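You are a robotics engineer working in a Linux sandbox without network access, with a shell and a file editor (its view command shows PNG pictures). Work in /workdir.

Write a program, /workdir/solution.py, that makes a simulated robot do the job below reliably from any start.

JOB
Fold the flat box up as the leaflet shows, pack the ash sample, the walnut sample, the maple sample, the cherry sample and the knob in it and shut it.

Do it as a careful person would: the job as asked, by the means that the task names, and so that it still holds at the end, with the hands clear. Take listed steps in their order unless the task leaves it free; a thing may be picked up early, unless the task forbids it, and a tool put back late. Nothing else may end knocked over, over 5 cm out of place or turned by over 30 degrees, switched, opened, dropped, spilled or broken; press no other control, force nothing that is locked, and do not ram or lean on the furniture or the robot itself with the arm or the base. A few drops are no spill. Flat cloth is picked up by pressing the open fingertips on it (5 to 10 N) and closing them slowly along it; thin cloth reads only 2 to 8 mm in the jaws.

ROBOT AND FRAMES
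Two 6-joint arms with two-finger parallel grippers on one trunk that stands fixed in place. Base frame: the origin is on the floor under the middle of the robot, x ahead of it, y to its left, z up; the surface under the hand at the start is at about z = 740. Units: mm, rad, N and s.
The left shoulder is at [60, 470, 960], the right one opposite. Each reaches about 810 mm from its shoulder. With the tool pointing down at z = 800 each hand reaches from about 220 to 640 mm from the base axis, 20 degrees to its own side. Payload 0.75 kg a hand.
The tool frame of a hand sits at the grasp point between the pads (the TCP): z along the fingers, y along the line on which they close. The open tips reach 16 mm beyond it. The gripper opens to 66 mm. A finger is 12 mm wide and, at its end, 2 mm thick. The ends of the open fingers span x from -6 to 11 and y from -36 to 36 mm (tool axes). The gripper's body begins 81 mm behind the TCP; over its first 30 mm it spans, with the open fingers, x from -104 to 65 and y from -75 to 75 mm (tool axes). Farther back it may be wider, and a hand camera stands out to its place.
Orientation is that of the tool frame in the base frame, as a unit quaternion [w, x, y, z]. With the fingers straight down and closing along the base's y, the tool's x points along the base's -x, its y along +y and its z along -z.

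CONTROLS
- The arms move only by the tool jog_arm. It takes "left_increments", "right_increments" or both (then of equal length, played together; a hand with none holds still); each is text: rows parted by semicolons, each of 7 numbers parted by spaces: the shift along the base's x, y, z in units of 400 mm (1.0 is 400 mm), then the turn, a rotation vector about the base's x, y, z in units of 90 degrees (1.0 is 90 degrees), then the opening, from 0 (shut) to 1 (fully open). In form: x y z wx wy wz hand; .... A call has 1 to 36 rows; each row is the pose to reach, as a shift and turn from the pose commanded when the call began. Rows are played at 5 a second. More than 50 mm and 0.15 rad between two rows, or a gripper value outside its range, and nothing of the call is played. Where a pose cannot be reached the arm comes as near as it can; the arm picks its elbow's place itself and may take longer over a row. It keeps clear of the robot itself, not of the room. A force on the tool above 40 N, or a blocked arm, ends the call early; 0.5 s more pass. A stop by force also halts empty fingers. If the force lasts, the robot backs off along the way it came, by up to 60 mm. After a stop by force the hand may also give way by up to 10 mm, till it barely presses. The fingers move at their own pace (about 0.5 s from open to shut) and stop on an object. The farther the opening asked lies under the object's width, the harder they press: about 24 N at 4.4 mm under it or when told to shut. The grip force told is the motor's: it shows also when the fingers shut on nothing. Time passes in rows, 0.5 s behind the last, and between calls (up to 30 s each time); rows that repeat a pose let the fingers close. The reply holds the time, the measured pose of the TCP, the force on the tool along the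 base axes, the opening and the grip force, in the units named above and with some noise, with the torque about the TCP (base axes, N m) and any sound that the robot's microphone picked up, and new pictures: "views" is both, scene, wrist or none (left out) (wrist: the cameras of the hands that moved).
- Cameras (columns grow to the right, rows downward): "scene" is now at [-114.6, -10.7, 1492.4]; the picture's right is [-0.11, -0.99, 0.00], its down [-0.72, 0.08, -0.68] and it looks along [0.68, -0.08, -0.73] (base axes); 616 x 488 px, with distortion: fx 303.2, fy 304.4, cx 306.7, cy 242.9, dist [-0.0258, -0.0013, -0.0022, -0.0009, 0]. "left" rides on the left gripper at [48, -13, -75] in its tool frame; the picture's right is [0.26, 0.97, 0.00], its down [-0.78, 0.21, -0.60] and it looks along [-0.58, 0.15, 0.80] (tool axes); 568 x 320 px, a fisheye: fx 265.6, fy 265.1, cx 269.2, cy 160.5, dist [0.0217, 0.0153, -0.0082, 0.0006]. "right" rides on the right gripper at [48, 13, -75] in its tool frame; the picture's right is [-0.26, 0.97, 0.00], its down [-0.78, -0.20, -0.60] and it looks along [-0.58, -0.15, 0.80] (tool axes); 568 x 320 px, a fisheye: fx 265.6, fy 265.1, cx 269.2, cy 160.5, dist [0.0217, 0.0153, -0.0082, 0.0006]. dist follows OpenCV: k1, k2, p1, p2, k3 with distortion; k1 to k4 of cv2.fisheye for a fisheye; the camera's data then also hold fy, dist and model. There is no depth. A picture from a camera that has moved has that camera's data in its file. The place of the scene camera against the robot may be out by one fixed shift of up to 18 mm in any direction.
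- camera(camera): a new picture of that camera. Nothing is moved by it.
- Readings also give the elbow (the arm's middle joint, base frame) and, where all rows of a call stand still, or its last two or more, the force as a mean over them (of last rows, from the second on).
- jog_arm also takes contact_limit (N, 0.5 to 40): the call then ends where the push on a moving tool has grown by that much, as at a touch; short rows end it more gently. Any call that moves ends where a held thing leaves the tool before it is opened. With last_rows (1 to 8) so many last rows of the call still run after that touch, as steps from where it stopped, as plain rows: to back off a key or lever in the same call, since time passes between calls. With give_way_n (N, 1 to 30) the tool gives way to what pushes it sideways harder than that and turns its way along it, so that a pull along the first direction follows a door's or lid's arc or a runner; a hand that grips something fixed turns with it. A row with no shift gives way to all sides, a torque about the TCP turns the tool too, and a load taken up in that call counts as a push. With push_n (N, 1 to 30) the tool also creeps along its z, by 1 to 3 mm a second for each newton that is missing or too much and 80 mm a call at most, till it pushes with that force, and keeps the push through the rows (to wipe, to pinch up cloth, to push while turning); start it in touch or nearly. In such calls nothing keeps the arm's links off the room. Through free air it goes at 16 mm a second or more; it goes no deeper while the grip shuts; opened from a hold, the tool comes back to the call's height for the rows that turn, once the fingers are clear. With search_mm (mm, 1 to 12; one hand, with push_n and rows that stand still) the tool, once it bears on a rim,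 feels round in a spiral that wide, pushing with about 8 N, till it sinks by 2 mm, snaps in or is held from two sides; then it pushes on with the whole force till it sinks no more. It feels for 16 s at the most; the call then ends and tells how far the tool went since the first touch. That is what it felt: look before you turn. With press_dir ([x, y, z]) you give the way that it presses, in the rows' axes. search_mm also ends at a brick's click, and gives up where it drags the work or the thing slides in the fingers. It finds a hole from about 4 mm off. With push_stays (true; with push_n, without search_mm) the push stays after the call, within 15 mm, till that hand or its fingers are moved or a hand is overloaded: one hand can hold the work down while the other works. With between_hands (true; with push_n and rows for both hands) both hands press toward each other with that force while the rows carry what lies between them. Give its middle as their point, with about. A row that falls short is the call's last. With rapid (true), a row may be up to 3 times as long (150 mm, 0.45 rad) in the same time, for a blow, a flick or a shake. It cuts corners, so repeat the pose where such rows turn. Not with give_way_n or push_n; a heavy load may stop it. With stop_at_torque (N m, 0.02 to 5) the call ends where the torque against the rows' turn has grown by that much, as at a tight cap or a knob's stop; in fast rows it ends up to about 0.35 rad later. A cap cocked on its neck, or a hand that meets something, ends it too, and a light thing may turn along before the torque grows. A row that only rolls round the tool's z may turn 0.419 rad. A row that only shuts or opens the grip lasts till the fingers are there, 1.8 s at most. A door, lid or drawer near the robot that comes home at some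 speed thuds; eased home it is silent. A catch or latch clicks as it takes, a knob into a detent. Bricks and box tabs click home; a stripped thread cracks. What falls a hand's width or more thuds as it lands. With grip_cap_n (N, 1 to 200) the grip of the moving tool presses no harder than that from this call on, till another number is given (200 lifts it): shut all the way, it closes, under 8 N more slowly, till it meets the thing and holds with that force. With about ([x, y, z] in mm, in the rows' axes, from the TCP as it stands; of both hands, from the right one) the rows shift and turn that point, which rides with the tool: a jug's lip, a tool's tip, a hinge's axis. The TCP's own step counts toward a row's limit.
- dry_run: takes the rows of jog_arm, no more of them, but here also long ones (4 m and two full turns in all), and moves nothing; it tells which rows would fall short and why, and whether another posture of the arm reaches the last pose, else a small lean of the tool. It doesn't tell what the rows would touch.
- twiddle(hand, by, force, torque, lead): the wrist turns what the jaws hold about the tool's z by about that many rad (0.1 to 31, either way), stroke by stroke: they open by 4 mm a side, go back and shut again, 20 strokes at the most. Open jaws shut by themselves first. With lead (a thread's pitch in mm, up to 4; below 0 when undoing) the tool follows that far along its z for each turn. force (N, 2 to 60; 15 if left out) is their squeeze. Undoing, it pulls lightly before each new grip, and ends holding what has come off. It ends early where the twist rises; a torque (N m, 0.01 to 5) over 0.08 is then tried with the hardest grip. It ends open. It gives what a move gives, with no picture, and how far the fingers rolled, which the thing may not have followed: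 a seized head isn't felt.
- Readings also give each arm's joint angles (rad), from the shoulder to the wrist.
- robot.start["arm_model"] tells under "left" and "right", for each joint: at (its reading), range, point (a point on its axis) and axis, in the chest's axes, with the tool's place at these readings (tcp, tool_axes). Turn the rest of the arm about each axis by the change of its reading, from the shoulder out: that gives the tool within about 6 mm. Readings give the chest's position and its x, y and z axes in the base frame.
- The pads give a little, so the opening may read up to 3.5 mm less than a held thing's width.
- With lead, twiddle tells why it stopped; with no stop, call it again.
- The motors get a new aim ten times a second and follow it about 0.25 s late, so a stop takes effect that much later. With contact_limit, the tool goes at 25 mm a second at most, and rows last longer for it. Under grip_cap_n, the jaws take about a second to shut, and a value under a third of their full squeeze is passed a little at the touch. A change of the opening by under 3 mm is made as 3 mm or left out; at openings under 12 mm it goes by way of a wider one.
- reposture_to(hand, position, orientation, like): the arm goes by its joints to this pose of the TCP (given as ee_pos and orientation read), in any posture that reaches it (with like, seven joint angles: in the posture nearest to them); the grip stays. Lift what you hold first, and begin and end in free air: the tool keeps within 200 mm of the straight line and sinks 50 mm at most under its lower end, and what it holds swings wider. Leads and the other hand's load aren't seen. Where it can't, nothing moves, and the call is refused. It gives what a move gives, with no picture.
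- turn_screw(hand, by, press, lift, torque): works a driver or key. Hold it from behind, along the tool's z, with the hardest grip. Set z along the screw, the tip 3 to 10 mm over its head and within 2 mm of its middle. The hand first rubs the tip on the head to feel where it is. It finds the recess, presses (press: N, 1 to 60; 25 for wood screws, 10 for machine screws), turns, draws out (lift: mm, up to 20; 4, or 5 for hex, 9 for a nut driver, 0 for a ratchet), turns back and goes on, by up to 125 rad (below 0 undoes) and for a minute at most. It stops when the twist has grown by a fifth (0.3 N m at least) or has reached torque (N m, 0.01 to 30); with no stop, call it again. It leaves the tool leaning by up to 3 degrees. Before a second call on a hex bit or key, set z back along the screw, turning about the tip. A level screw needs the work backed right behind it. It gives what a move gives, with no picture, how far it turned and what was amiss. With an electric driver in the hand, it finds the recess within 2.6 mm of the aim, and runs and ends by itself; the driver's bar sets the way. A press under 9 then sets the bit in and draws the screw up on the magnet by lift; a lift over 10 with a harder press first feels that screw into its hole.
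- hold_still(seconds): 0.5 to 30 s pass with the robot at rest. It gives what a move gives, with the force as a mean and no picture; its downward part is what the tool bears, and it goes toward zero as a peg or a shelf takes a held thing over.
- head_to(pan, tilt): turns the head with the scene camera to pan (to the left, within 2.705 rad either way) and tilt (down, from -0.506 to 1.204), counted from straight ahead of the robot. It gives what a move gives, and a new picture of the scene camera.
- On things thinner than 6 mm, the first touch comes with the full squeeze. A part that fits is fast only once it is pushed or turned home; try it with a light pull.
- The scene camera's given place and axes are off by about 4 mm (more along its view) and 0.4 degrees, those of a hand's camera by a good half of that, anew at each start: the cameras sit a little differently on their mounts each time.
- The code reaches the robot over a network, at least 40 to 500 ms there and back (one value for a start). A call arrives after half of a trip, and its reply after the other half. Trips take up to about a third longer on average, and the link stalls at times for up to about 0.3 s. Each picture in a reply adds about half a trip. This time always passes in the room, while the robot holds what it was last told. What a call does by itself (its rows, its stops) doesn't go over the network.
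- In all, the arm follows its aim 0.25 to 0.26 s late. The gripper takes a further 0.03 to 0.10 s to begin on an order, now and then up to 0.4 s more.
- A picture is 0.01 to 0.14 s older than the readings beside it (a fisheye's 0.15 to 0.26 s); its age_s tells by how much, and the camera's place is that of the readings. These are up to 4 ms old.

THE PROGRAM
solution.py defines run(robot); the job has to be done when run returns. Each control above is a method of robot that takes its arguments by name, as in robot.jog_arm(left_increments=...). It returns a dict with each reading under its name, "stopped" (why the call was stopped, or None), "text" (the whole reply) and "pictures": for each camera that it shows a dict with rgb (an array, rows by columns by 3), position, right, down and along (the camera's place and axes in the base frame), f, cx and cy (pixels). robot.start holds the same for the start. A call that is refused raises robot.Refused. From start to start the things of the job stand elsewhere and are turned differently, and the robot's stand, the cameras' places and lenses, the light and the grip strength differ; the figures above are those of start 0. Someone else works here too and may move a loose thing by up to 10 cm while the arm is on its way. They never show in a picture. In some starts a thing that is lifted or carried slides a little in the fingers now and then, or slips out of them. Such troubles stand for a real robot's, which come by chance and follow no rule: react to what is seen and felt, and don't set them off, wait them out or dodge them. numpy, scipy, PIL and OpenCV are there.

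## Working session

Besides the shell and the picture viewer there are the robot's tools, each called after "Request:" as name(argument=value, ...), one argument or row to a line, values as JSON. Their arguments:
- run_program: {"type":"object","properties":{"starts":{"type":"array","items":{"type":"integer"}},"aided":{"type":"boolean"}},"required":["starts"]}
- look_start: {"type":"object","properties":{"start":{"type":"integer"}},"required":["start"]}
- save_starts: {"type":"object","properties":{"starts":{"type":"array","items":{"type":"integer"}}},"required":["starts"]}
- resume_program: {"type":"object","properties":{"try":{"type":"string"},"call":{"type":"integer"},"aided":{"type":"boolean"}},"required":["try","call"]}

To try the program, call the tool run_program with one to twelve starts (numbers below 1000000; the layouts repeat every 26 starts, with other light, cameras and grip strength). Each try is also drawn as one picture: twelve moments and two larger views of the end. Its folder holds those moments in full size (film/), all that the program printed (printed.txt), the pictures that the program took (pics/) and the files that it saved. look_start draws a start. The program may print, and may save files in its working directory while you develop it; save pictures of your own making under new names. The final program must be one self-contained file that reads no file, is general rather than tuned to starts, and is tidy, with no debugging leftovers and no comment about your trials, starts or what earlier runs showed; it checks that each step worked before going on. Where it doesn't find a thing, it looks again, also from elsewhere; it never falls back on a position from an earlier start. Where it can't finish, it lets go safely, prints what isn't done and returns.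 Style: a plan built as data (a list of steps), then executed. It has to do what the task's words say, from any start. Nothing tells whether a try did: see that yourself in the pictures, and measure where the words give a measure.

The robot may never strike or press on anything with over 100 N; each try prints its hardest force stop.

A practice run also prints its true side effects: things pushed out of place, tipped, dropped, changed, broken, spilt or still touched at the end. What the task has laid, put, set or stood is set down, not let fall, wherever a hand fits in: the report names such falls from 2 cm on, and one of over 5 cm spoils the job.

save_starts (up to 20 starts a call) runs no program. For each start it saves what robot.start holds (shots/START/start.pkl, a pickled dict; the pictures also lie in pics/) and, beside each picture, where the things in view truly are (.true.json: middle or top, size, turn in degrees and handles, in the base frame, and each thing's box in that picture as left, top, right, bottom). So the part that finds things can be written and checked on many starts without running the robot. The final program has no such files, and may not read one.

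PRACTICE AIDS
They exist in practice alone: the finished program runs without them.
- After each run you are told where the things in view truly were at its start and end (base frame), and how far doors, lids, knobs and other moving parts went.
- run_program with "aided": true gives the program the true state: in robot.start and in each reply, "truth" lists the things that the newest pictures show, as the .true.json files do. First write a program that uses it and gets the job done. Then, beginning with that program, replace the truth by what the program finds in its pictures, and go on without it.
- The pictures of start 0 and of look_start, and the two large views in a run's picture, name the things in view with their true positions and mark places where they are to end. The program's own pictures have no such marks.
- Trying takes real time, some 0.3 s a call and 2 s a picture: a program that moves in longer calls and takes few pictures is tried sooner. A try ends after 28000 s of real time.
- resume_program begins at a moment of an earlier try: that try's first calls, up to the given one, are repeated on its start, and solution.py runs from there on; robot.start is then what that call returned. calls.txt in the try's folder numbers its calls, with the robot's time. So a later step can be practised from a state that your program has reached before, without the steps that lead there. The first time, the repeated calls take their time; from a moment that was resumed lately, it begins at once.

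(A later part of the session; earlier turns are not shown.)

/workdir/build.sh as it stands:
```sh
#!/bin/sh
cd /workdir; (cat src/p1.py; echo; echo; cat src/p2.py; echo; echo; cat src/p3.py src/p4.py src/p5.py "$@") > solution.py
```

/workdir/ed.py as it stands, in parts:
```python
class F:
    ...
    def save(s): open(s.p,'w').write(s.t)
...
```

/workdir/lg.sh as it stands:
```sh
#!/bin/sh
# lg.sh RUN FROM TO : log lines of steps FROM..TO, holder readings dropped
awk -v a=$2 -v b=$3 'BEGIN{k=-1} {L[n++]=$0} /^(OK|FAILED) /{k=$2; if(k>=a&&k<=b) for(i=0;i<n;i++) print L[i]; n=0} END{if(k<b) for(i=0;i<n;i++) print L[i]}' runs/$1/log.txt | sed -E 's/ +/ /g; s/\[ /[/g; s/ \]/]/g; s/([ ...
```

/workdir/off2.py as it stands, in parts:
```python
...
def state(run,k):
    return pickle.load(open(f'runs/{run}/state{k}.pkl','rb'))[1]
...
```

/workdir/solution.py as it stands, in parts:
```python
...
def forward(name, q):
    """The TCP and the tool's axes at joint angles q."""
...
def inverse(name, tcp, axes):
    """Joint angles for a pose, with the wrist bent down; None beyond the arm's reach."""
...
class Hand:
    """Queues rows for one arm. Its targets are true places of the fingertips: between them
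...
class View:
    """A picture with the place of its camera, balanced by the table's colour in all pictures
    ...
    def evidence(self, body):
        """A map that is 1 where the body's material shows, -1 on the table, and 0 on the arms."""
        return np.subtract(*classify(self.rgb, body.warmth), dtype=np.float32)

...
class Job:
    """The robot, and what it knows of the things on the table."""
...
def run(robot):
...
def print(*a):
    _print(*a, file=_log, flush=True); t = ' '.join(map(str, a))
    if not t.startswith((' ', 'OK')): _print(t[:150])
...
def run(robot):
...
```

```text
truly, parts that move: flat box right side turns from 90 (shut) to 0 (open) degrees: 0 at the start, 0 to 158.7 on the way, 89.4 at the end; flat box inner wall turns from 90 (shut) to 0 (open) degrees: -0 at the start, -0 to 109.4 on the way, 90.5 at the end; flat box right front ear turns from 90 (shut) to 0 (open) degrees: -0 at the start, -70.8 to 172 on the way, 89.6 at the end; flat box wall top turns from 90 (shut) to 0 (open) degrees: -0 at the start, -0 to 97.7 on the way, 88.7 at the end; flat box front wall turns from 90 (shut) to 0 (open) degrees: -0 at the start, -0 to 90.6 on the way, 89.4 at the end; flat box right back ear turns from 90 (shut) to 0 (open) degrees: 0 at the start, -70.8 to 170.5 on the way, 90 at the end; flat box back wall turns from 90 (shut) to 0 (open) degrees: -0 at the start, -0.5 to 90.5 on the way, 87.9 at the end; flat box left front ear turns from 90 (shut) to 0 (open) degrees: -0 at the start, -53.6 to 172 on the way, 89.6 at the end

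start 42: the program ran to its end; ended at 1308 s after 670 calls; force stops 0; side effects: none; picture: runs/060_start42/film.png
truly, at the start (base frame, mm): flat box middle [390.0, -216.0, 741.0], turned 168.0 degrees; ash sample middle [326.0, 105.0, 749.0], turned -74.0 degrees; flat box inside top [390.0, -218.0, 743.0], turned 168.0 degrees; walnut sample middle [449.0, 56.0, 749.0], turned -105.0 degrees; maple sample middle [565.0, 71.0, 749.0], turned -78.0 degrees; cherry sample middle [420.0, 155.0, 749.0], turned -79.0 degrees; knob middle [573.0, 164.0, 754.0], turned -77.0 degrees; flat box right side middle [275.0, -192.0, 741.0], turned to 0.0 degrees (shut 90.0, open 0.0); flat box right front ear middle [299.0, -77.0, 741.0], turned to -0.0 degrees (shut 90.0, open 0.0); flat box front wall middle [414.0, -101.0, 741.0], turned to -0.0 degrees (shut 90.0, open 0.0); flat box inner wall middle [425.0, -45.0, 741.0], turned to -0.0 degrees (shut 90.0, open 0.0); flat box wall top middle [419.0, -73.0, 741.0], turned to -0.0 degrees (shut 90.0, open 0.0); flat box right back ear middle [252.0, -307.0, 741.0], turned to 0.0 degrees (shut 90.0, open 0.0); flat box back wall middle [366.0, -331.0, 741.0], turned to -0.0 degrees (shut 90.0, open 0.0); flat box left side middle [505.0, -239.0, 741.0], turned to 0.0 degrees (shut 90.0, open 0.0); flat box left front ear middle [528.0, -124.0, 741.0], turned to -0.0 degrees (shut 90.0, open 0.0)
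truly, at the end (base frame, mm): flat box middle [419.0, 132.0, 741.0], turned 179.0 degrees; flat box inside top [419.0, 130.0, 743.0], turned 179.0 degrees; flat box wall top middle [420.0, 220.0, 793.0], turned to 88.4 degrees (shut 90.0, open 0.0); flat box lid flap middle [420.0, 212.0, 774.0], turned to 87.8 degrees (shut 90.0, open 0.0); flat box inner wall middle [420.0, 216.0, 768.0], turned to 90.8 degrees (shut 90.0, open 0.0); flat box right lid wing middle [332.0, 129.0, 774.0], turned to 89.3 degrees (shut 90.0, open 0.0); flat box right side middle [328.0, 133.0, 767.0], turned to 89.8 degrees (shut 90.0, open 0.0); flat box lid middle [419.0, 125.0, 794.0], turned to 91.8 degrees (shut 90.0, open 0.0); flat box left side middle [511.0, 131.0, 767.0], turned to 89.2 degrees (shut 90.0, open 0.0); flat box back wall middle [418.0, 39.0, 767.0], turned to 87.5 degrees (shut 90.0, open 0.0); leaflet middle [742.0, -239.0, 873.0], turned -97.0 degrees
truly, parts that move: flat box right side turns from 90 (shut) to 0 (open) degrees: 0 at the start, 0 to 158.7 on the way, 89.8 at the end; flat box right front ear turns from 90 (shut) to 0 (open) degrees: -0 at the start, -70.7 to 172 on the way, 89.6 at the end; flat box front wall turns from 90 (shut) to 0 (open) degrees: -0 at the start, -0 to 90.6 on the way, 89.4 at the end; flat box inner wall turns from 90 (shut) to 0 (open) degrees: -0 at the start, -0 to 109.6 on the way, 90.8 at the end; flat box wall top turns from 90 (shut) to 0 (open) degrees: -0 at the start, -0 to 97.5 on the way, 88.4 at the end; flat box right back ear turns from 90 (shut) to 0 (open) degrees: 0 at the start, -70.7 to 172 on the way, 90.6 at the end; flat box back wall turns from 90 (shut) to 0 (open) degrees: -0 at the start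, -0.1 to 90.5 on the way, 87.5 at the end; flat box left side turns from 90 (shut) to 0 (open) degrees: 0 at the start, 0 to 160.3 on the way, 89.2 at the end

start 43: the program ran to its end; ended at 482 s after 254 calls; force stops 0; side effects: none; picture: runs/060_start43/film.png
truly, at the start (base frame, mm): flat box middle [347.0, -177.0, 741.0], turned -178.0 degrees; ash sample middle [325.0, 96.0, 749.0], turned -80.0 degrees; flat box inside top [347.0, -179.0, 743.0], turned -178.0 degrees; walnut sample middle [454.0, 72.0, 749.0], turned -92.0 degrees; maple sample middle [580.0, -14.0, 749.0], turned -92.0 degrees; cherry sample middle [439.0, 155.0, 749.0], turned -114.0 degrees; knob middle [561.0, 77.0, 754.0], turned -72.0 degrees; flat box left side middle [464.0, -173.0, 741.0], turned to 0.0 degrees (shut 90.0, open 0.0); flat box back wall middle [351.0, -294.0, 741.0], turned to -0.0 degrees (shut 90.0, open 0.0); flat box front wall middle [344.0, -60.0, 741.0], turned to -0.0 degrees (shut 90.0, open 0.0); flat box left back ear middle [468.0, -290.0, 741.0], turned to 0.0 degrees (shut 90.0, open 0.0); flat box right side middle [230.0, -180.0, 741.0], turned to -0.0 degrees (shut 90.0, open 0.0); flat box left front ear middle [460.0, -56.0, 741.0], turned to -0.0 degrees (shut 90.0, open 0.0); flat box wall top middle [343.0, -31.0, 741.0], turned to -0.0 degrees (shut 90.0, open 0.0); flat box right back ear middle [234.0, -297.0, 741.0], turned to 0.0 degrees (shut 90.0, open 0.0); flat box inner wall middle [342.0, -2.0, 741.0], turned to -0.0 degrees (shut 90.0, open 0.0)
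truly, at the end (base frame, mm): flat box middle [347.0, -177.0, 741.0], turned -178.0 degrees; ash sample middle [328.0, 304.0, 749.0], turned -180.0 degrees; flat box inside top [347.0, -179.0, 743.0], turned -178.0 degrees; walnut sample middle [467.0, 66.0, 749.0], turned -90.0 degrees; maple sample middle [483.0, 16.0, 749.0], turned -90.0 degrees; cherry sample middle [400.0, 309.0, 749.0], turned -180.0 degrees; knob middle [472.0, 306.0, 754.0], turned -123.0 degrees; flat box back wall middle [351.0, -294.0, 741.0], turned to -0.0 degrees (shut 90.0, open 0.0); flat box lid middle [354.0, -406.0, 741.0], turned to 0.0 degrees (shut 90.0, open 0.0); flat box right back ear middle [234.0, -297.0, 741.0], turned to 0.0 degrees (shut 90.0, open 0.0); flat box right lid wing middle [247.0, -413.0, 741.0], turned to 0.0 degrees (shut 90.0, open 0.0); flat box left back ear middle [468.0, -290.0, 741.0], turned to 0.0 degrees (shut 90.0, open 0.0); flat box left lid wing middle [461.0, -406.0, 741.0], turned to 0.0 degrees (shut 90.0, open 0.0); flat box right side middle [230.0, -180.0, 741.0], turned to -0.0 degrees (shut 90.0, open 0.0); flat box lid flap middle [357.0, -513.0, 741.0], turned to 0.0 degrees (shut 90.0, open 0.0); flat box left side middle [464.0, -173.0, 741.0], turned to 0.0 degrees (shut 90.0, open 0.0)
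truly, parts that move: flat box left side turns from 90 (shut) to 0 (open) degrees: 0 at the start, 0 to 0 on the way, 0 at the end; flat box back wall turns from 90 (shut) to 0 (open) degrees: -0 at the start, -0 to -0 on the way, -0 at the end; flat box front wall turns from 90 (shut) to 0 (open) degrees: -0 at the start, -0 to -0 on the way, -0 at the end; flat box left back ear turns from 90 (shut) to 0 (open) degrees: 0 at the start, 0 to 0 on the way, 0 at the end; flat box right side turns from 90 (shut) to 0 (open) degrees: -0 at the start, -0 to -0 on the way, -0 at the end; flat box left front ear turns from 90 (shut) to 0 (open) degrees: -0 at the start, -0 to -0 on the way, -0 at the end; flat box wall top turns from 90 (shut) to 0 (open) degrees: -0 at the start, -0 to -0 on the way, -0 at the end; flat box right back ear turns from 90 (shut) to 0 (open) degrees: 0 at the start, 0 to 0 on the way, 0 at the end
clear a place to fold: the fingers do not get past the maple sample
clear a place to fold: the fingers do not get past the maple sample
clear a place to fold: the fingers do not get past the maple sample
clear a place to fold: the fingers do not get past the maple sample
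clear a place to fold: the fingers do not get past the maple sample
clear a place to fold: the fingers do not get past the maple sample
clear a place to fold: the fingers do not get past the maple sample
clear a place to fold: the fingers do not get past the maple sample
clear a place to fold: the maple sample lies otherwise than it seemed
clear a place to fold: the fingers do not get past the maple sample
FAILED 1 clear a place to fold call 254 t 482.2 cpu 30

start 46: the program ran to its end; ended at 1498 s after 783 calls; force stops 0; side effects: none; picture: runs/060_start46/film.png
truly, at the start (base frame, mm): flat box middle [396.0, -219.0, 741.0], turned 143.0 degrees; ash sample middle [339.0, 48.0, 749.0], turned -113.0 degrees; flat box inside top [395.0, -221.0, 743.0], turned 143.0 degrees; walnut sample middle [509.0, 77.0, 749.0], turned -88.0 degrees; maple sample middle [607.0, 37.0, 749.0], turned -67.0 degrees; cherry sample middle [418.0, 181.0, 749.0], turned -59.0 degrees; knob middle [570.0, 158.0, 754.0], turned -72.0 degrees; flat box right side middle [303.0, -148.0, 741.0], turned to 0.0 degrees (shut 90.0, open 0.0); flat box right front ear middle [375.0, -55.0, 741.0], turned to -0.0 degrees (shut 90.0, open 0.0); flat box front wall middle [467.0, -126.0, 741.0], turned to -0.0 degrees (shut 90.0, open 0.0); flat box wall top middle [485.0, -103.0, 741.0], turned to -0.0 degrees (shut 90.0, open 0.0); flat box right back ear middle [232.0, -241.0, 741.0], turned to 0.0 degrees (shut 90.0, open 0.0); flat box inner wall middle [502.0, -81.0, 741.0], turned to -0.0 degrees (shut 90.0, open 0.0); flat box back wall middle [325.0, -313.0, 741.0], turned to -0.0 degrees (shut 90.0, open 0.0); flat box left side middle [489.0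, -291.0, 741.0], turned to 0.0 degrees (shut 90.0, open 0.0); flat box left front ear middle [560.0, -197.0, 741.0], turned to -0.0 degrees (shut 90.0, open 0.0)
truly, at the end (base frame, mm): flat box middle [422.0, 123.0, 741.0], turned -179.0 degrees; flat box wall top middle [420.0, 211.0, 793.0], turned to 87.7 degrees (shut 90.0, open 0.0); flat box lid flap middle [420.0, 203.0, 775.0], turned to 88.1 degrees (shut 90.0, open 0.0); flat box inner wall middle [420.0, 208.0, 768.0], turned to 91.5 degrees (shut 90.0, open 0.0); flat box right lid wing middle [337.0, 117.0, 774.0], turned to 94.0 degrees (shut 90.0, open 0.0); flat box right side middle [330.0, 121.0, 767.0], turned to 89.8 degrees (shut 90.0, open 0.0); flat box lid middle [422.0, 116.0, 794.0], turned to 91.4 degrees (shut 90.0, open 0.0); flat box left side middle [514.0, 125.0, 767.0], turned to 89.7 degrees (shut 90.0, open 0.0); flat box back wall middle [424.0, 30.0, 767.0], turned to 87.5 degrees (shut 90.0, open 0.0); leaflet middle [721.0, -346.0, 873.0], turned -96.0 degrees
truly, parts that move: flat box right side turns from 90 (shut) to 0 (open) degrees: 0 at the start, 0 to 159 on the way, 89.8 at the end; flat box right front ear turns from 90 (shut) to 0 (open) degrees: -0 at the start, -71.6 to 170.8 on the way, 89.6 at the end; flat box front wall turns from 90 (shut) to 0 (open) degrees: -0 at the start, -0 to 90.5 on the way, 89.5 at the end; flat box wall top turns from 90 (shut) to 0 (open) degrees: -0 at the start, -0 to 97.5 on the way, 87.7 at the end; flat box right back ear turns from 90 (shut) to 0 (open) degrees: 0 at the start, -71.6 to 172 on the way, 90.1 at the end; flat box inner wall turns from 90 (shut) to 0 (open) degrees: -0 at the start, -0 to 109.6 on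 the way, 91.5 at the end; flat box back wall turns from 90 (shut) to 0 (open) degrees: -0 at the start, -0.1 to 90.5 on the way, 87.5 at the end; flat box left side turns from 90 (shut) to 0 (open) degrees: 0 at the start, 0 to 159.9 on the way, 89.7 at the end
clear a place to fold: the fingers do not get past the knob
clear a place to fold: the maple sample lies otherwise than it seemed
clear a place to fold: the maple sample lies otherwise than it seemed

start 47: the program ran to its end; ended at 1240 s after 660 calls; force stops 0; side effects: none; picture: runs/060_start47/film.png
truly, at the start (base frame, mm): flat box middle [431.0, -215.0, 741.0], turned -179.0 degrees; ash sample middle [331.0, 35.0, 749.0], turned -56.0 degrees; flat box inside top [432.0, -216.0, 743.0], turned -179.0 degrees; walnut sample middle [426.0, 51.0, 749.0], turned -94.0 degrees; maple sample middle [598.0, 55.0, 749.0], turned -74.0 degrees; cherry sample middle [415.0, 126.0, 749.0], turned -91.0 degrees; knob middle [515.0, 127.0, 754.0], turned -86.0 degrees; flat box right side middle [314.0, -216.0, 741.0], turned to 0.0 degrees (shut 90.0, open 0.0); flat box front wall middle [430.0, -97.0, 741.0], turned to -0.0 degrees (shut 90.0, open 0.0); flat box right front ear middle [313.0, -98.0, 741.0], turned to -0.0 degrees (shut 90.0, open 0.0); flat box wall top middle [430.0, -68.0, 741.0], turned to -0.0 degrees (shut 90.0, open 0.0); flat box inner wall middle [429.0, -40.0, 741.0], turned to -0.0 degrees (shut 90.0, open 0.0); flat box back wall middle [433.0, -332.0, 741.0], turned to -0.0 degrees (shut 90.0, open 0.0); flat box right back ear middle [316.0, -333.0, 741.0], turned to 0.0 degrees (shut 90.0, open 0.0); flat box left side middle [549.0, -213.0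, 741.0], turned to 0.0 degrees (shut 90.0, open 0.0); flat box left front ear middle [547.0, -96.0, 741.0], turned to -0.0 degrees (shut 90.0, open 0.0)
truly, at the end (base frame, mm): flat box middle [415.0, 121.0, 741.0], turned 180.0 degrees; flat box inside top [415.0, 119.0, 743.0], turned 180.0 degrees; flat box wall top middle [416.0, 209.0, 793.0], turned to 88.8 degrees (shut 90.0, open 0.0); flat box lid flap middle [416.0, 201.0, 772.0], turned to 87.4 degrees (shut 90.0, open 0.0); flat box inner wall middle [416.0, 206.0, 768.0], turned to 90.4 degrees (shut 90.0, open 0.0); flat box right lid wing middle [328.0, 118.0, 773.0], turned to 88.8 degrees (shut 90.0, open 0.0); flat box right side middle [323.0, 122.0, 767.0], turned to 89.2 degrees (shut 90.0, open 0.0); flat box lid middle [415.0, 114.0, 793.0], turned to 92.3 degrees (shut 90.0, open 0.0); flat box left side middle [506.0, 120.0, 767.0], turned to 90.5 degrees (shut 90.0, open 0.0); flat box right back ear middle [351.0, 33.0, 767.0], turned to 89.5 degrees (shut 90.0, open 0.0); flat box back wall middle [414.0, 28.0, 767.0], turned to 87.5 degrees (shut 90.0, open 0.0)
truly, parts that move: flat box right side turns from 90 (shut) to 0 (open) degrees: 0 at the start, 0 to 158.3 on the way, 89.2 at the end; flat box front wall turns from 90 (shut) to 0 (open) degrees: -0 at the start, -0 to 90.5 on the way, 89.4 at the end; flat box right front ear turns from 90 (shut) to 0 (open) degrees: -0 at the start, -69.3 to 170 on the way, 89.6 at the end; flat box wall top turns from 90 (shut) to 0 (open) degrees: -0 at the start, -0 to 97.8 on the way, 88.8 at the end; flat box inner wall turns from 90 (shut) to 0 (open) degrees: -0 at the start, -0 to 109.5 on the way, 90.4 at the end; flat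 box back wall turns from 90 (shut) to 0 (open) degrees: -0 at the start, -0.4 to 90.5 on the way, 87.5 at the end; flat box right back ear turns from 90 (shut) to 0 (open) degrees: 0 at the start, -69.2 to 172 on the way, 89.5 at the end; flat box left side turns from 90 (shut) to 0 (open) degrees: 0 at the start, 0 to 160.1 on the way, 90.5 at the end

start 48: the program ran to its end; ended at 1516 s after 645 calls; force stops 0; side effects: none; picture: runs/060_start48/film.png
truly, at the start (base frame, mm): flat box middle [382.0, -186.0, 741.0], turned 171.0 degrees; ash sample middle [349.0, 65.0, 749.0], turned -86.0 degrees; flat box inside top [381.0, -187.0, 743.0], turned 171.0 degrees; walnut sample middle [451.0, 62.0, 749.0], turned -117.0 degrees; maple sample middle [578.0, 46.0, 749.0], turned -114.0 degrees; cherry sample middle [382.0, 179.0, 749.0], turned -82.0 degrees; knob middle [551.0, 164.0, 754.0], turned -116.0 degrees; flat box front wall middle [399.0, -70.0, 741.0], turned to -0.0 degrees (shut 90.0, open 0.0); flat box right front ear middle [284.0, -52.0, 741.0], turned to -0.0 degrees (shut 90.0, open 0.0); flat box wall top middle [404.0, -41.0, 741.0], turned to -0.0 degrees (shut 90.0, open 0.0); flat box right side middle [266.0, -168.0, 741.0], turned to 0.0 degrees (shut 90.0, open 0.0); flat box inner wall middle [408.0, -13.0, 741.0], turned to -0.0 degrees (shut 90.0, open 0.0); flat box left front ear middle [515.0, -87.0, 741.0], turned to -0.0 degrees (shut 90.0, open 0.0); flat box left side middle [497.0, -203.0, 741.0], turned to 0.0 degrees (shut 90.0, open 0.0); flat box back wall middle [364.0, -302.0, 741.0], turned to -0.0 degrees (shut 90.0, open 0.0); flat box right back ear middle [248.0, -283.0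, 741.0], turned to 0.0 degrees (shut 90.0, open 0.0)
truly, at the end (base frame, mm): flat box middle [416.0, 125.0, 741.0], turned -179.0 degrees; flat box inside top [416.0, 123.0, 743.0], turned -179.0 degrees; flat box wall top middle [414.0, 214.0, 793.0], turned to 88.1 degrees (shut 90.0, open 0.0); flat box inner wall middle [415.0, 210.0, 768.0], turned to 91.1 degrees (shut 90.0, open 0.0); flat box lid flap middle [415.0, 205.0, 770.0], turned to 86.9 degrees (shut 90.0, open 0.0); flat box right side middle [324.0, 124.0, 767.0], turned to 89.3 degrees (shut 90.0, open 0.0); flat box right lid wing middle [330.0, 120.0, 772.0], turned to 92.3 degrees (shut 90.0, open 0.0); flat box lid middle [416.0, 118.0, 792.0], turned to 92.9 degrees (shut 90.0, open 0.0); flat box left side middle [508.0, 127.0, 767.0], turned to 89.5 degrees (shut 90.0, open 0.0); flat box right back ear middle [354.0, 36.0, 767.0], turned to 89.5 degrees (shut 90.0, open 0.0); flat box back wall middle [417.0, 33.0, 767.0], turned to 87.6 degrees (shut 90.0, open 0.0); leaflet middle [739.0, -265.0, 873.0], turned -86.0 degrees
truly, parts that move: flat box front wall turns from 90 (shut) to 0 (open) degrees: -0 at the start, -0 to 90.7 on the way, 89.5 at the end; flat box right front ear turns from 90 (shut) to 0 (open) degrees: -0 at the start, -70.9 to 172 on the way, 89.6 at the end; flat box wall top turns from 90 (shut) to 0 (open) degrees: -0 at the start, -0 to 98.2 on the way, 88.1 at the end; flat box right side turns from 90 (shut) to 0 (open) degrees: 0 at the start, 0 to 158.8 on the way, 89.3 at the end; flat box inner wall turns from 90 (shut) to 0 (open) degrees: -0 at the start, -0 to 109.4 on the way, 91.1 at the end; flat box left front ear turns from 90 (shut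) to 0 (open) degrees: -0 at the start, -77.6 to 172 on the way, 89.6 at the end; flat box left side turns from 90 (shut) to 0 (open) degrees: 0 at the start, 0 to 160.8 on the way, 89.5 at the end; flat box back wall turns from 90 (shut) to 0 (open) degrees: -0 at the start, -0.2 to 90.6 on the way, 87.6 at the end

start 49: the program ran to its end; ended at 1262 s after 693 calls; force stops 0; side effects: none; picture: runs/060_start49/film.png
truly, at the start (base frame, mm): flat box middle [478.0, -187.0, 741.0], turned 160.0 degrees; ash sample middle [406.0, 60.0, 749.0], turned -59.0 degrees; flat box inside top [477.0, -189.0, 743.0], turned 160.0 degrees; walnut sample middle [510.0, 64.0, 749.0], turned -117.0 degrees; maple sample middle [611.0, 61.0, 749.0], turned -87.0 degrees; cherry sample middle [461.0, 177.0, 749.0], turned -69.0 degrees; knob middle [568.0, 146.0, 754.0], turned -109.0 degrees; flat box right front ear middle [408.0, -37.0, 741.0], turned to -0.0 degrees (shut 90.0, open 0.0); flat box right side middle [368.0, -147.0, 741.0], turned to 0.0 degrees (shut 90.0, open 0.0); flat box right back ear middle [328.0, -257.0, 741.0], turned to 0.0 degrees (shut 90.0, open 0.0); flat box inner wall middle [538.0, -23.0, 741.0], turned to -0.0 degrees (shut 90.0, open 0.0); flat box wall top middle [528.0, -50.0, 741.0], turned to -0.0 degrees (shut 90.0, open 0.0); flat box front wall middle [518.0, -77.0, 741.0], turned to -0.0 degrees (shut 90.0, open 0.0); flat box back wall middle [438.0, -297.0, 741.0], turned to -0.0 degrees (shut 90.0, open 0.0); flat box right lid wing middle [298.0, -369.0, 741.0], turned to 0.0 degrees (shut 90.0, open 0.0); flat box left side middle [588.0, -227.0, 741.0], turned to 0.0 degrees (shut 90.0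, open 0.0)
truly, at the end (base frame, mm): flat box middle [415.0, 126.0, 741.0], turned -180.0 degrees; flat box inside top [415.0, 124.0, 743.0], turned -180.0 degrees; flat box wall top middle [414.0, 214.0, 793.0], turned to 89.1 degrees (shut 90.0, open 0.0); flat box front wall middle [414.0, 218.0, 767.0], turned to 89.4 degrees (shut 90.0, open 0.0); flat box lid flap middle [414.0, 206.0, 771.0], turned to 87.2 degrees (shut 90.0, open 0.0); flat box inner wall middle [414.0, 211.0, 767.0], turned to 90.1 degrees (shut 90.0, open 0.0); flat box right lid wing middle [328.0, 121.0, 773.0], turned to 88.6 degrees (shut 90.0, open 0.0); flat box right side middle [324.0, 125.0, 767.0], turned to 90.0 degrees (shut 90.0, open 0.0); flat box lid middle [415.0, 119.0, 792.0], turned to 92.5 degrees (shut 90.0, open 0.0); flat box left side middle [507.0, 127.0, 767.0], turned to 90.3 degrees (shut 90.0, open 0.0); flat box right back ear middle [353.0, 37.0, 767.0], turned to 89.5 degrees (shut 90.0, open 0.0); flat box back wall middle [416.0, 33.0, 767.0], turned to 87.5 degrees (shut 90.0, open 0.0)
truly, parts that move: flat box right front ear turns from 90 (shut) to 0 (open) degrees: -0 at the start, -70.6 to 171.5 on the way, 89.6 at the end; flat box right side turns from 90 (shut) to 0 (open) degrees: 0 at the start, 0 to 158.6 on the way, 90 at the end; flat box right back ear turns from 90 (shut) to 0 (open) degrees: 0 at the start, -70.5 to 172 on the way, 89.5 at the end; flat box inner wall turns from 90 (shut) to 0 (open) degrees: -0 at the start, -0 to 109.3 on the way, 90.1 at the end; flat box wall top turns from 90 (shut) to 0 (open) degrees: -0 at the start, -0 to 99.2 on the way, 89.1 at the end; flat box front wall turns from 90 (shut) to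 0 (open) degrees: -0 at the start, -0 to 90.6 on the way, 89.4 at the end; flat box back wall turns from 90 (shut) to 0 (open) degrees: -0 at the start, -0.5 to 90.5 on the way, 87.5 at the end; flat box right lid wing turns from 90 (shut) to 0 (open) degrees: 0 at the start, 0 to 170.7 on the way, 88.6 at the end
```

```bash
cd /workdir; cp -r src /tmp/src_060; W=150 ./lg.sh 060_start33 1 1 | grep -n -B12 -A14 "does not bear" | cut -c1-150
```

```text
46- 103 l[0.1 2.7 31.3] d[0.2 2.7 2.6] g47 
47- 104 l[-0.4 -1.4 16.3] d[-0.4 -1.4 -0.4] g47 
48- 105 l[-0.4 -2.4 7.2] d[-0.3 -2.4 -1.4] g47 
49- 106 l[-0.7 -2.3 4.8] d[-0.6 -2.3 1.2] g47 
50- 107 l[-0.7 -0.3 4.6] d[-0.7 -0.3 -0.2] g53 
51- 108 l[-1.3 -3.6 48] d[-1.2 -3.6 -2.8] g53 
52- 109 l[114.7 488.8 164.1] d[-1.4 -0.8 2.1] g66 
53- 112 r[-14.1 19.5 74.1] d[-0.2 1 -4.5] g66 
54- sight113 walnut sample [689.8 -213.1 88.7] before[231.1 -342.2 75 0 0] after[244.9 -333.3 88.7 0 0] fit[23]/[0]
55- 114 r[3.4 -1.3 38] d[3.4 -1.3 5.1] g24 
56- 115 r[2.5 2.1 22.1] d[2.5 2.1 -2.8] g24 
57- 116 r[-0.3 10.4 3.7] d[-0.3 10.4 -17.2] g24 
58:clear a place to fold: the right hand does not bear on the walnut sample
59- 117 l[114 493.3 263.5] d[-0.4 2.5 -0.8] g66 
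60- 118 r[224 -139.3 88] d[-3.5 1.6 -11.5] g37 
61- 119 l[115 490.9 161.8] d[-1 1.2 -0.2] g66 
62- 120 r[-117.2 -123.8 162.1] d[0.2 -1.3 2.1] g66 
63- 123 l[115.9 490.8 161.8] d[-0.2 1.1 -0.2] g66 
64- 124 r[-117.2 -120.7 160.1] d[0.1 1.8 0.1] g66 
65- 127 r[-14.3 20 71.5] d[-5.3 -0.6 -5.6] g66 
66- sight128 walnut sample [714.2 -207.6 93.4] before[244.9 -333.3 88.7 0 0] after[269.2 -327.8 -86.6 0 0] fit[5]/[24]
67- STOP 129 stopped in row 6 (right hand): the force on the tool passed its limit at 47 N (the readings are from after the stop); the commanded pose 
68- 129 r[0.7 3.4 50.3] d[0.7 3.4 16.4] g24 
69-clear a place to fold: stopped in row 6 (right hand): the force on the tool passed its limit at 47 N (the readings are from after the stop); the co
70- 130 l[117.5 491.2 267.8] d[0.8 -1.3 6.3] g66 
71- 131 r[254 -144.5 145.5] d[3.7 1.9 4.3] g38 
72- 132 l[117.7 486.8 167.1] d[1.3 -2.8 5.1] g66 
```

```bash
cd /workdir && W=150 ./lg.sh 060_start33 0 0 | tail -2; ls runs/060_start33/pics | grep png | sed -n 18,30p | tr '\n' ' '; python3 - <<'EOF'
import glob,numpy as np,cv2
from PIL import Image
ims=[]
for r in (33,46,43):
    f=sorted(glob.glob(f'/workdir/runs/060_start{r}/pics/*scene.png'))[3]
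    ims.append(cv2.resize(np.array(Image.open(f).convert('RGB'))[170:320,150:450],None,fx=3,fy=3,interpolation=cv2.INTER_CUBIC))
Image.fromarray(np.vstack(ims[:2])).save('/tmp/m.png')
EOF
```

```text
 gauge [4.9 0.2 0.1] fit 2018 137
OK 0 calibrate the arms call 45 t 112.2 cpu 16 
044_left.png 047_left.png 049_left.png 053_left.png 055_left.png 060_scene.png 061_scene.png 062_scene.png 065_left.png 081_scene.png 082_scene.png 084_left.png 100_scene.png 
```

View /tmp/m.png

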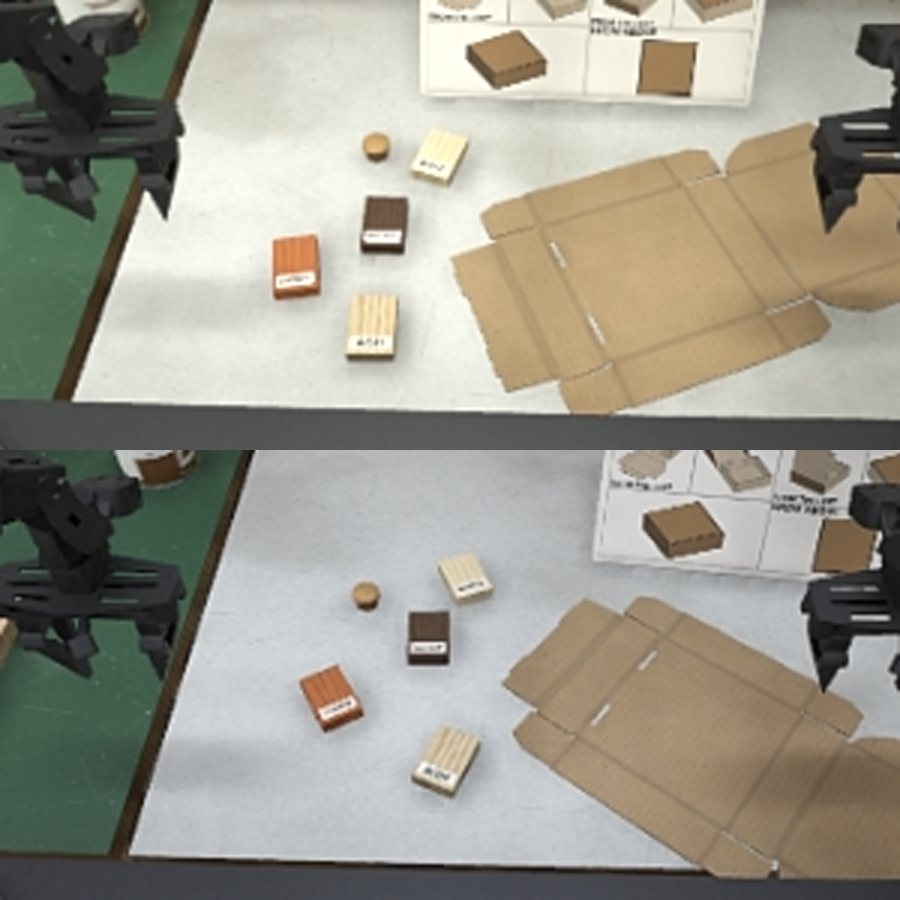

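```bash
cd /workdir && W=150 ./lg.sh 060_start46 1 1 | grep -B4 "^clear" | cut -c1-130; echo; W=150 ./lg.sh 060_start43 1 1 | grep -m1 -B22 "^clear" | cut -c1-130
```

```text
 84 l[-26 0.3 76.9] d[-1 0.3 -5.1] g51 
 86 l[1.5 -1.5 45] d[1.5 -1.5 -3] g51 
 87 l[-9 1.1 16] d[-9 1.1 -18] g51 
 88 l[1.6 1 26.9] d[1.6 1 11.9] g51 
clear a place to fold: the fingers do not get past the knob
--
 put140 knob w29.7 err[2.7 -1.2 0 2 180]
 141 l[-387.7 395.1 161.2] d[0.8 -1.4 2.4] g66 
 144 l[-10.6 21.4 67.5] d[-2.8 1.7 -7.2] g66 
 sight145 maple sample [612.7 47.7 -59.7] before[-1.3 0.8 7 0 0] after[7.5 12.5 -82.7 0 0] fit[15]/[34]
clear a place to fold: the maple sample lies otherwise than it seemed
--
 165 l[2.4 -7 21.4] d[1.9 -6.8 0.2] g24 
 166 l[4.4 -4.9 92.6] d[2 2 1.4] g24 
 167 l[-385.3 399.9 162.9] d[3.5 3.7 4.1] g66 
 170 l[-25.3 0.7 73.9] d[-0.3 0.7 -3.1] g66 
clear a place to fold: the maple sample lies otherwise than it seemed

 87 l[-3 1.8 32.1] d[-1.9 1.8 1.3] g32 
 88 l[-1.9 -0.8 18.1] d[-0.8 -0.8 -0.7] g32 
 89 l[-2 -0.8 9.9] d[-0.9 -0.8 -1] g32 
 90 l[-1.4 0.1 6.5] d[-0.3 0.1 0.6] g32 
 91 l[-2.1 -1 4.9] d[-1 -1 -1.5] g38 
 92 l[-1.9 -1.3 52.4] d[-0.8 -1.3 -0.1] g38 
 93 l[-6 508.5 162.2] d[-1.2 -1.6 2.7] g66 
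 96 r[-16.5 -13 66.3] d[-0.3 1.4 -9.2] g66 
 98 r[-1.2 -4.7 28.2] d[-1.2 -4.7 -5] g24 
 99 r[1 -1.6 24.6] d[1 -1.6 -0.7] g24 
 100 r[2.9 0.6 23] d[2.9 0.6 1.8] g24 
 101 r[-6.4 7.8 22.9] d[-9.3 7.2 1.7] g25 
 102 r[-6.6 7.8 22.8] d[-9.5 7.2 1.6] g24 
 103 r[-5.1 8.9 23.2] d[-8 8.3 1.9] g24 
 104 r[-4.5 8.6 23.3] d[-7.4 8.1 2.1] g24 
 105 r[6 -1.8 23.1] d[3.1 -2.4 1.9] g24 
 106 r[9.3 -2.4 89] d[3.2 -0.5 -2.3] g24 
 107 r[-22.2 -152.4 167.9] d[1 2.5 7.4] g66 
 110 l[-26 3.7 62.7] d[-1.8 3.7 -7.9] g66 
 112 l[-0.4 0.7 37.5] d[-0.4 0.7 -1.5] g66 
 113 l[0.3 -0.4 25.9] d[0.3 -0.4 0.9] g66 
 114 l[0.4 -3.5 19.3] d[0.4 -3.5 9.3] g66 
clear a place to fold: the fingers do not get past the maple sample
```

```bash
cd /workdir && W=150 ./lg.sh 060_start46 1 1 | grep -A40 " 84 l" | cut -c1-130 | sed -n 6,40p; awk '$1>=84 && $1<=88' runs/060_start46/calls.txt | cut -c1-200; W=150 ./lg.sh 060_start37 4 12 | grep -B6 "^fold" | cut -c1-140
```

```text
 89 l[-87.4 406.6 112.4] d[2.4 0.7 15.5] g65 
 90 r[11.2 -129.7 264] d[-0.4 -1.6 2.2] g66 
 91 l[-389.8 395.8 170.4] d[-1.3 -0.6 11.5] g65 
 92 r[18.1 -133.3 159.3] d[3 -3.1 -1.1] g66 
 95 l[-386.9 397.1 159.9] d[1.6 0.7 1.1] g65 
 96 r[16.7 -131.1 162.2] d[1.5 -0.9 1.8] g66 
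 99 l[-29.4 1.5 70.7] d[-4.5 1.5 -4.2] g65 
 101 l[2.3 0.4 38.4] d[2.3 0.4 -0.6] g65 
 102 l[1.2 1 23.1] d[1.2 1 -1.9] g65 
 103 l[1.4 1 12.2] d[1.4 1 2.2] g65 
 104 l[0.7 2.4 4.4] d[0.7 2.4 -2.6] g47 
 105 l[1.5 2 41.9] d[0.9 2 1.5] g47 
 106 l[-0.3 0.5 29.2] d[-0.9 0.5 0.8] g47 
 107 l[-0 1.3 17.1] d[-0.7 1.3 0.7] g47 
 108 l[0 1.5 8.8] d[-0.6 1.5 0.5] g47 
 109 l[-0.6 0.7 4.5] d[-1.2 0.7 1.2] g47 
 110 l[0.1 0.1 4.8] d[-0.6 0.1 0.3] g53 
 111 l[-0.6 1.3 50.5] d[-1.3 1.3 -0] g53 
 112 l[-387.6 396.1 162.3] d[1 -0.3 3.5] g66 
 115 l[-26.3 1.3 75.5] d[-1.4 1.3 -4.3] g52 
 117 l[-1.7 -1.3 45.4] d[-1.7 -1.3 -2.6] g52 
 118 l[-2 -1.5 30.4] d[-2 -1.5 -3.6] g52 
 119 l[1.8 -1.4 16.5] d[1.8 -1.4 1.5] g52 
 120 l[0.4 -1.4 10.8] d[0.4 -1.4 -1.2] g32 
 121 l[0.6 1.7 46.4] d[0.2 1.7 -0.5] g32 
 122 l[0.6 1.7 40.3] d[0.2 1.7 5.5] g32 
 123 l[0.6 0.6 42.8] d[0.3 0.6 2.5] g38 
 124 l[-0.7 0.2 82.8] d[-1.1 0.2 -3.6] g38 
 put124 knob w32.1 err[32.7 34.8 0 3 180]
 125 l[-385.9 397 163.2] d[2.7 0.6 4.3] g66 
 128 l[-25.7 -1.9 77.1] d[-0.7 -1.9 -4.9] g51 
 sight129 knob [507.2 269.4 -23.1] before[5.7 5.8 0 3 180] after[-1.1 -0.8 0 3 180] fit[11]/[12]
 130 l[0.3 1.4 47.3] d[0.3 1.4 -0.7] g51 
 131 l[-1.2 0.4 34.4] d[-1.2 0.4 0.4] g51 
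 132 l[-1.4 0.1 14.5] d[-1.4 0.1 -0.5] g51 
84 187.9 s jog_arm
85 188.0 s camera
86 190.0 s jog_arm
87 191.2 s jog_arm
88 192.9 s jog_arm
 279 l[-33.2 19.4 6.8] d[1.5 -0.6 0] g42 r[109 8.4 6.9] d[0.1 3.8 0.8] g66 fs=3 
 280 l[-33.3 19.4 6.8] d[1.3 -0.6 0] g42 r[108.5 7.9 10.5] d[-0.1 3.2 0] g66 fs=7 
 281 l[-33.5 19.4 6.8] d[1.1 -0.6 0] g42 r[107.9 7.7 15.1] d[0.2 3.1 -0.6] g66 fs=12 
 282 l[-33.7 19.5 6.8] d[1 -0.5 0] g42 r[105.2 6.6 23] d[-0.3 1.9 -0.2] g66 fs=21 
 283 l[-33.6 19.8 6.7] d[1.1 -0.2 -0.1] g41 r[63.4 30.3 26.1] d[-38.6 25.6 -4.2] g66 fs=6 
 lift283 squeeze 7.5 rest 5 hinge [91.5 5 1.9] ns=88 fs=6
fold the far side: the right hand did not get where it was sent
--
 479 l[-27.6 -196.6 6.5] d[3.2 1.9 -0.7] g42 r[95.9 -211.2 6.9] d[-0.2 4.1 1.1] g66 fw=4 
 480 l[-27.7 -196.6 6.5] d[3.1 1.9 -0.7] g42 r[95.7 -210.9 8.5] d[-0.2 4.4 -1] g66 fw=6 
 481 l[-27.8 -196.6 6.5] d[3 1.9 -0.7] g42 r[95.4 -210.8 13.1] d[0.2 4.5 -0.7] g66 fw=11 
 482 l[-27.7 -196.5 6.6] d[3.2 2 -0.6] g42 r[93.7 -210.9 19.4] d[0.4 4.5 -0.6] g66 fw=20 
 483 l[-26.2 -195.8 6.6] d[4.6 2.8 -0.6] g42 r[53.8 -185.5 18.6] d[-36.7 29.9 -7.3] g66 fw=5 
 lift483 squeeze 9 rest 4 hinge [87.4 -215 2.1] ns=89 fw=5
fold the far wing: the right hand did not get where it was sent
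```

```bash
cd /workdir && cat > vt.py <<'EOF'
"""offline: rebuild a Job from a run's state and make Views from its saved pictures"""
import solution as S, pickle, json, glob, numpy as np, cv2, re
from solution import *
from PIL import Image
np.set_printoptions(precision=1,suppress=True,linewidth=200)
class Bot:
    Refused=Exception
    start=pickle.load(open('shots/0/start.pkl','rb'))
def load(run,step):
    job=Job(Bot); _,state,calls=pickle.load(open(f'runs/{run}/state{step}.pkl','rb'))
    for o,d in zip([job.box,job.left,job.right,*job.things.values()],state['objects']): o.__dict__.update({k:v for k,v in d.items() if k!='ring'})
    job.scene_errors,job.gauge=state['misc'][:2]; job.whites=state['whites']; job.calls=calls; job.run=run
    cams=[int(l.split()[0]) for l in open(f'runs/{run}/calls.txt') if l.split()[-1] in('camera','head_to')]
    files=sorted(glob.glob(f'runs/{run}/pics/*.png'),key=lambda f:int(f.split('/')[-1].split('_')[0])); files=files[len(files)-len(cams):]
    job.files=dict(zip(cams,files)); return job
def pic(f):
    d=json.load(open(f[:-3]+'json')); d['rgb']=np.array(Image.open(f).convert('RGB')); return d
def view(job,n):
    f=job.files[n]; name=f.split('_')[-1][:-4]; p=pic(f); hand=None if name=='scene' else getattr(job,name)
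    if hand:
        s=Bot.start['pictures'][name]; h0=Hand(name,Bot.start,job.box); t0,a0=forward(name,h0.measured); C=lambda p:np.column_stack([p[k] for k in('right','down','along')])
        A=C(p)@(a0.T@C(s)).T; hand.measured=inverse(name,np.array(p['position'])-A@((np.array(s['position'])-t0)@a0),A)
    return View(p,hand,job.scene_errors,list(job.whites[name]))
def truth(run):
    n=int(run.split('start')[1])%26; return {t['name']:t for t in json.load(open(glob.glob(f'shots/{n}/pics/*scene.true.json')[0]))['things']}
EOF
./build.sh; python3 - <<'EOF'
from vt import *
job=load('060_start46',0); print(json.load(open(job.files[145][:-3]+'json')).keys())
rows=[]
for n in (145,171,85):
    v=view(job,n); e=v.evidence(job.things['knob']); rows.append(np.hstack([v.lens['rgb'],np.repeat(((e+1)*127).astype(np.uint8)[...,None],3,2)]))
Image.fromarray(np.vstack(rows)).save('/tmp/m.png')
EOF
```

```text
dict_keys(['position', 'right', 'down', 'along', 'f', 'cx', 'cy', 'fy', 'dist', 'model', 'age_s'])
```

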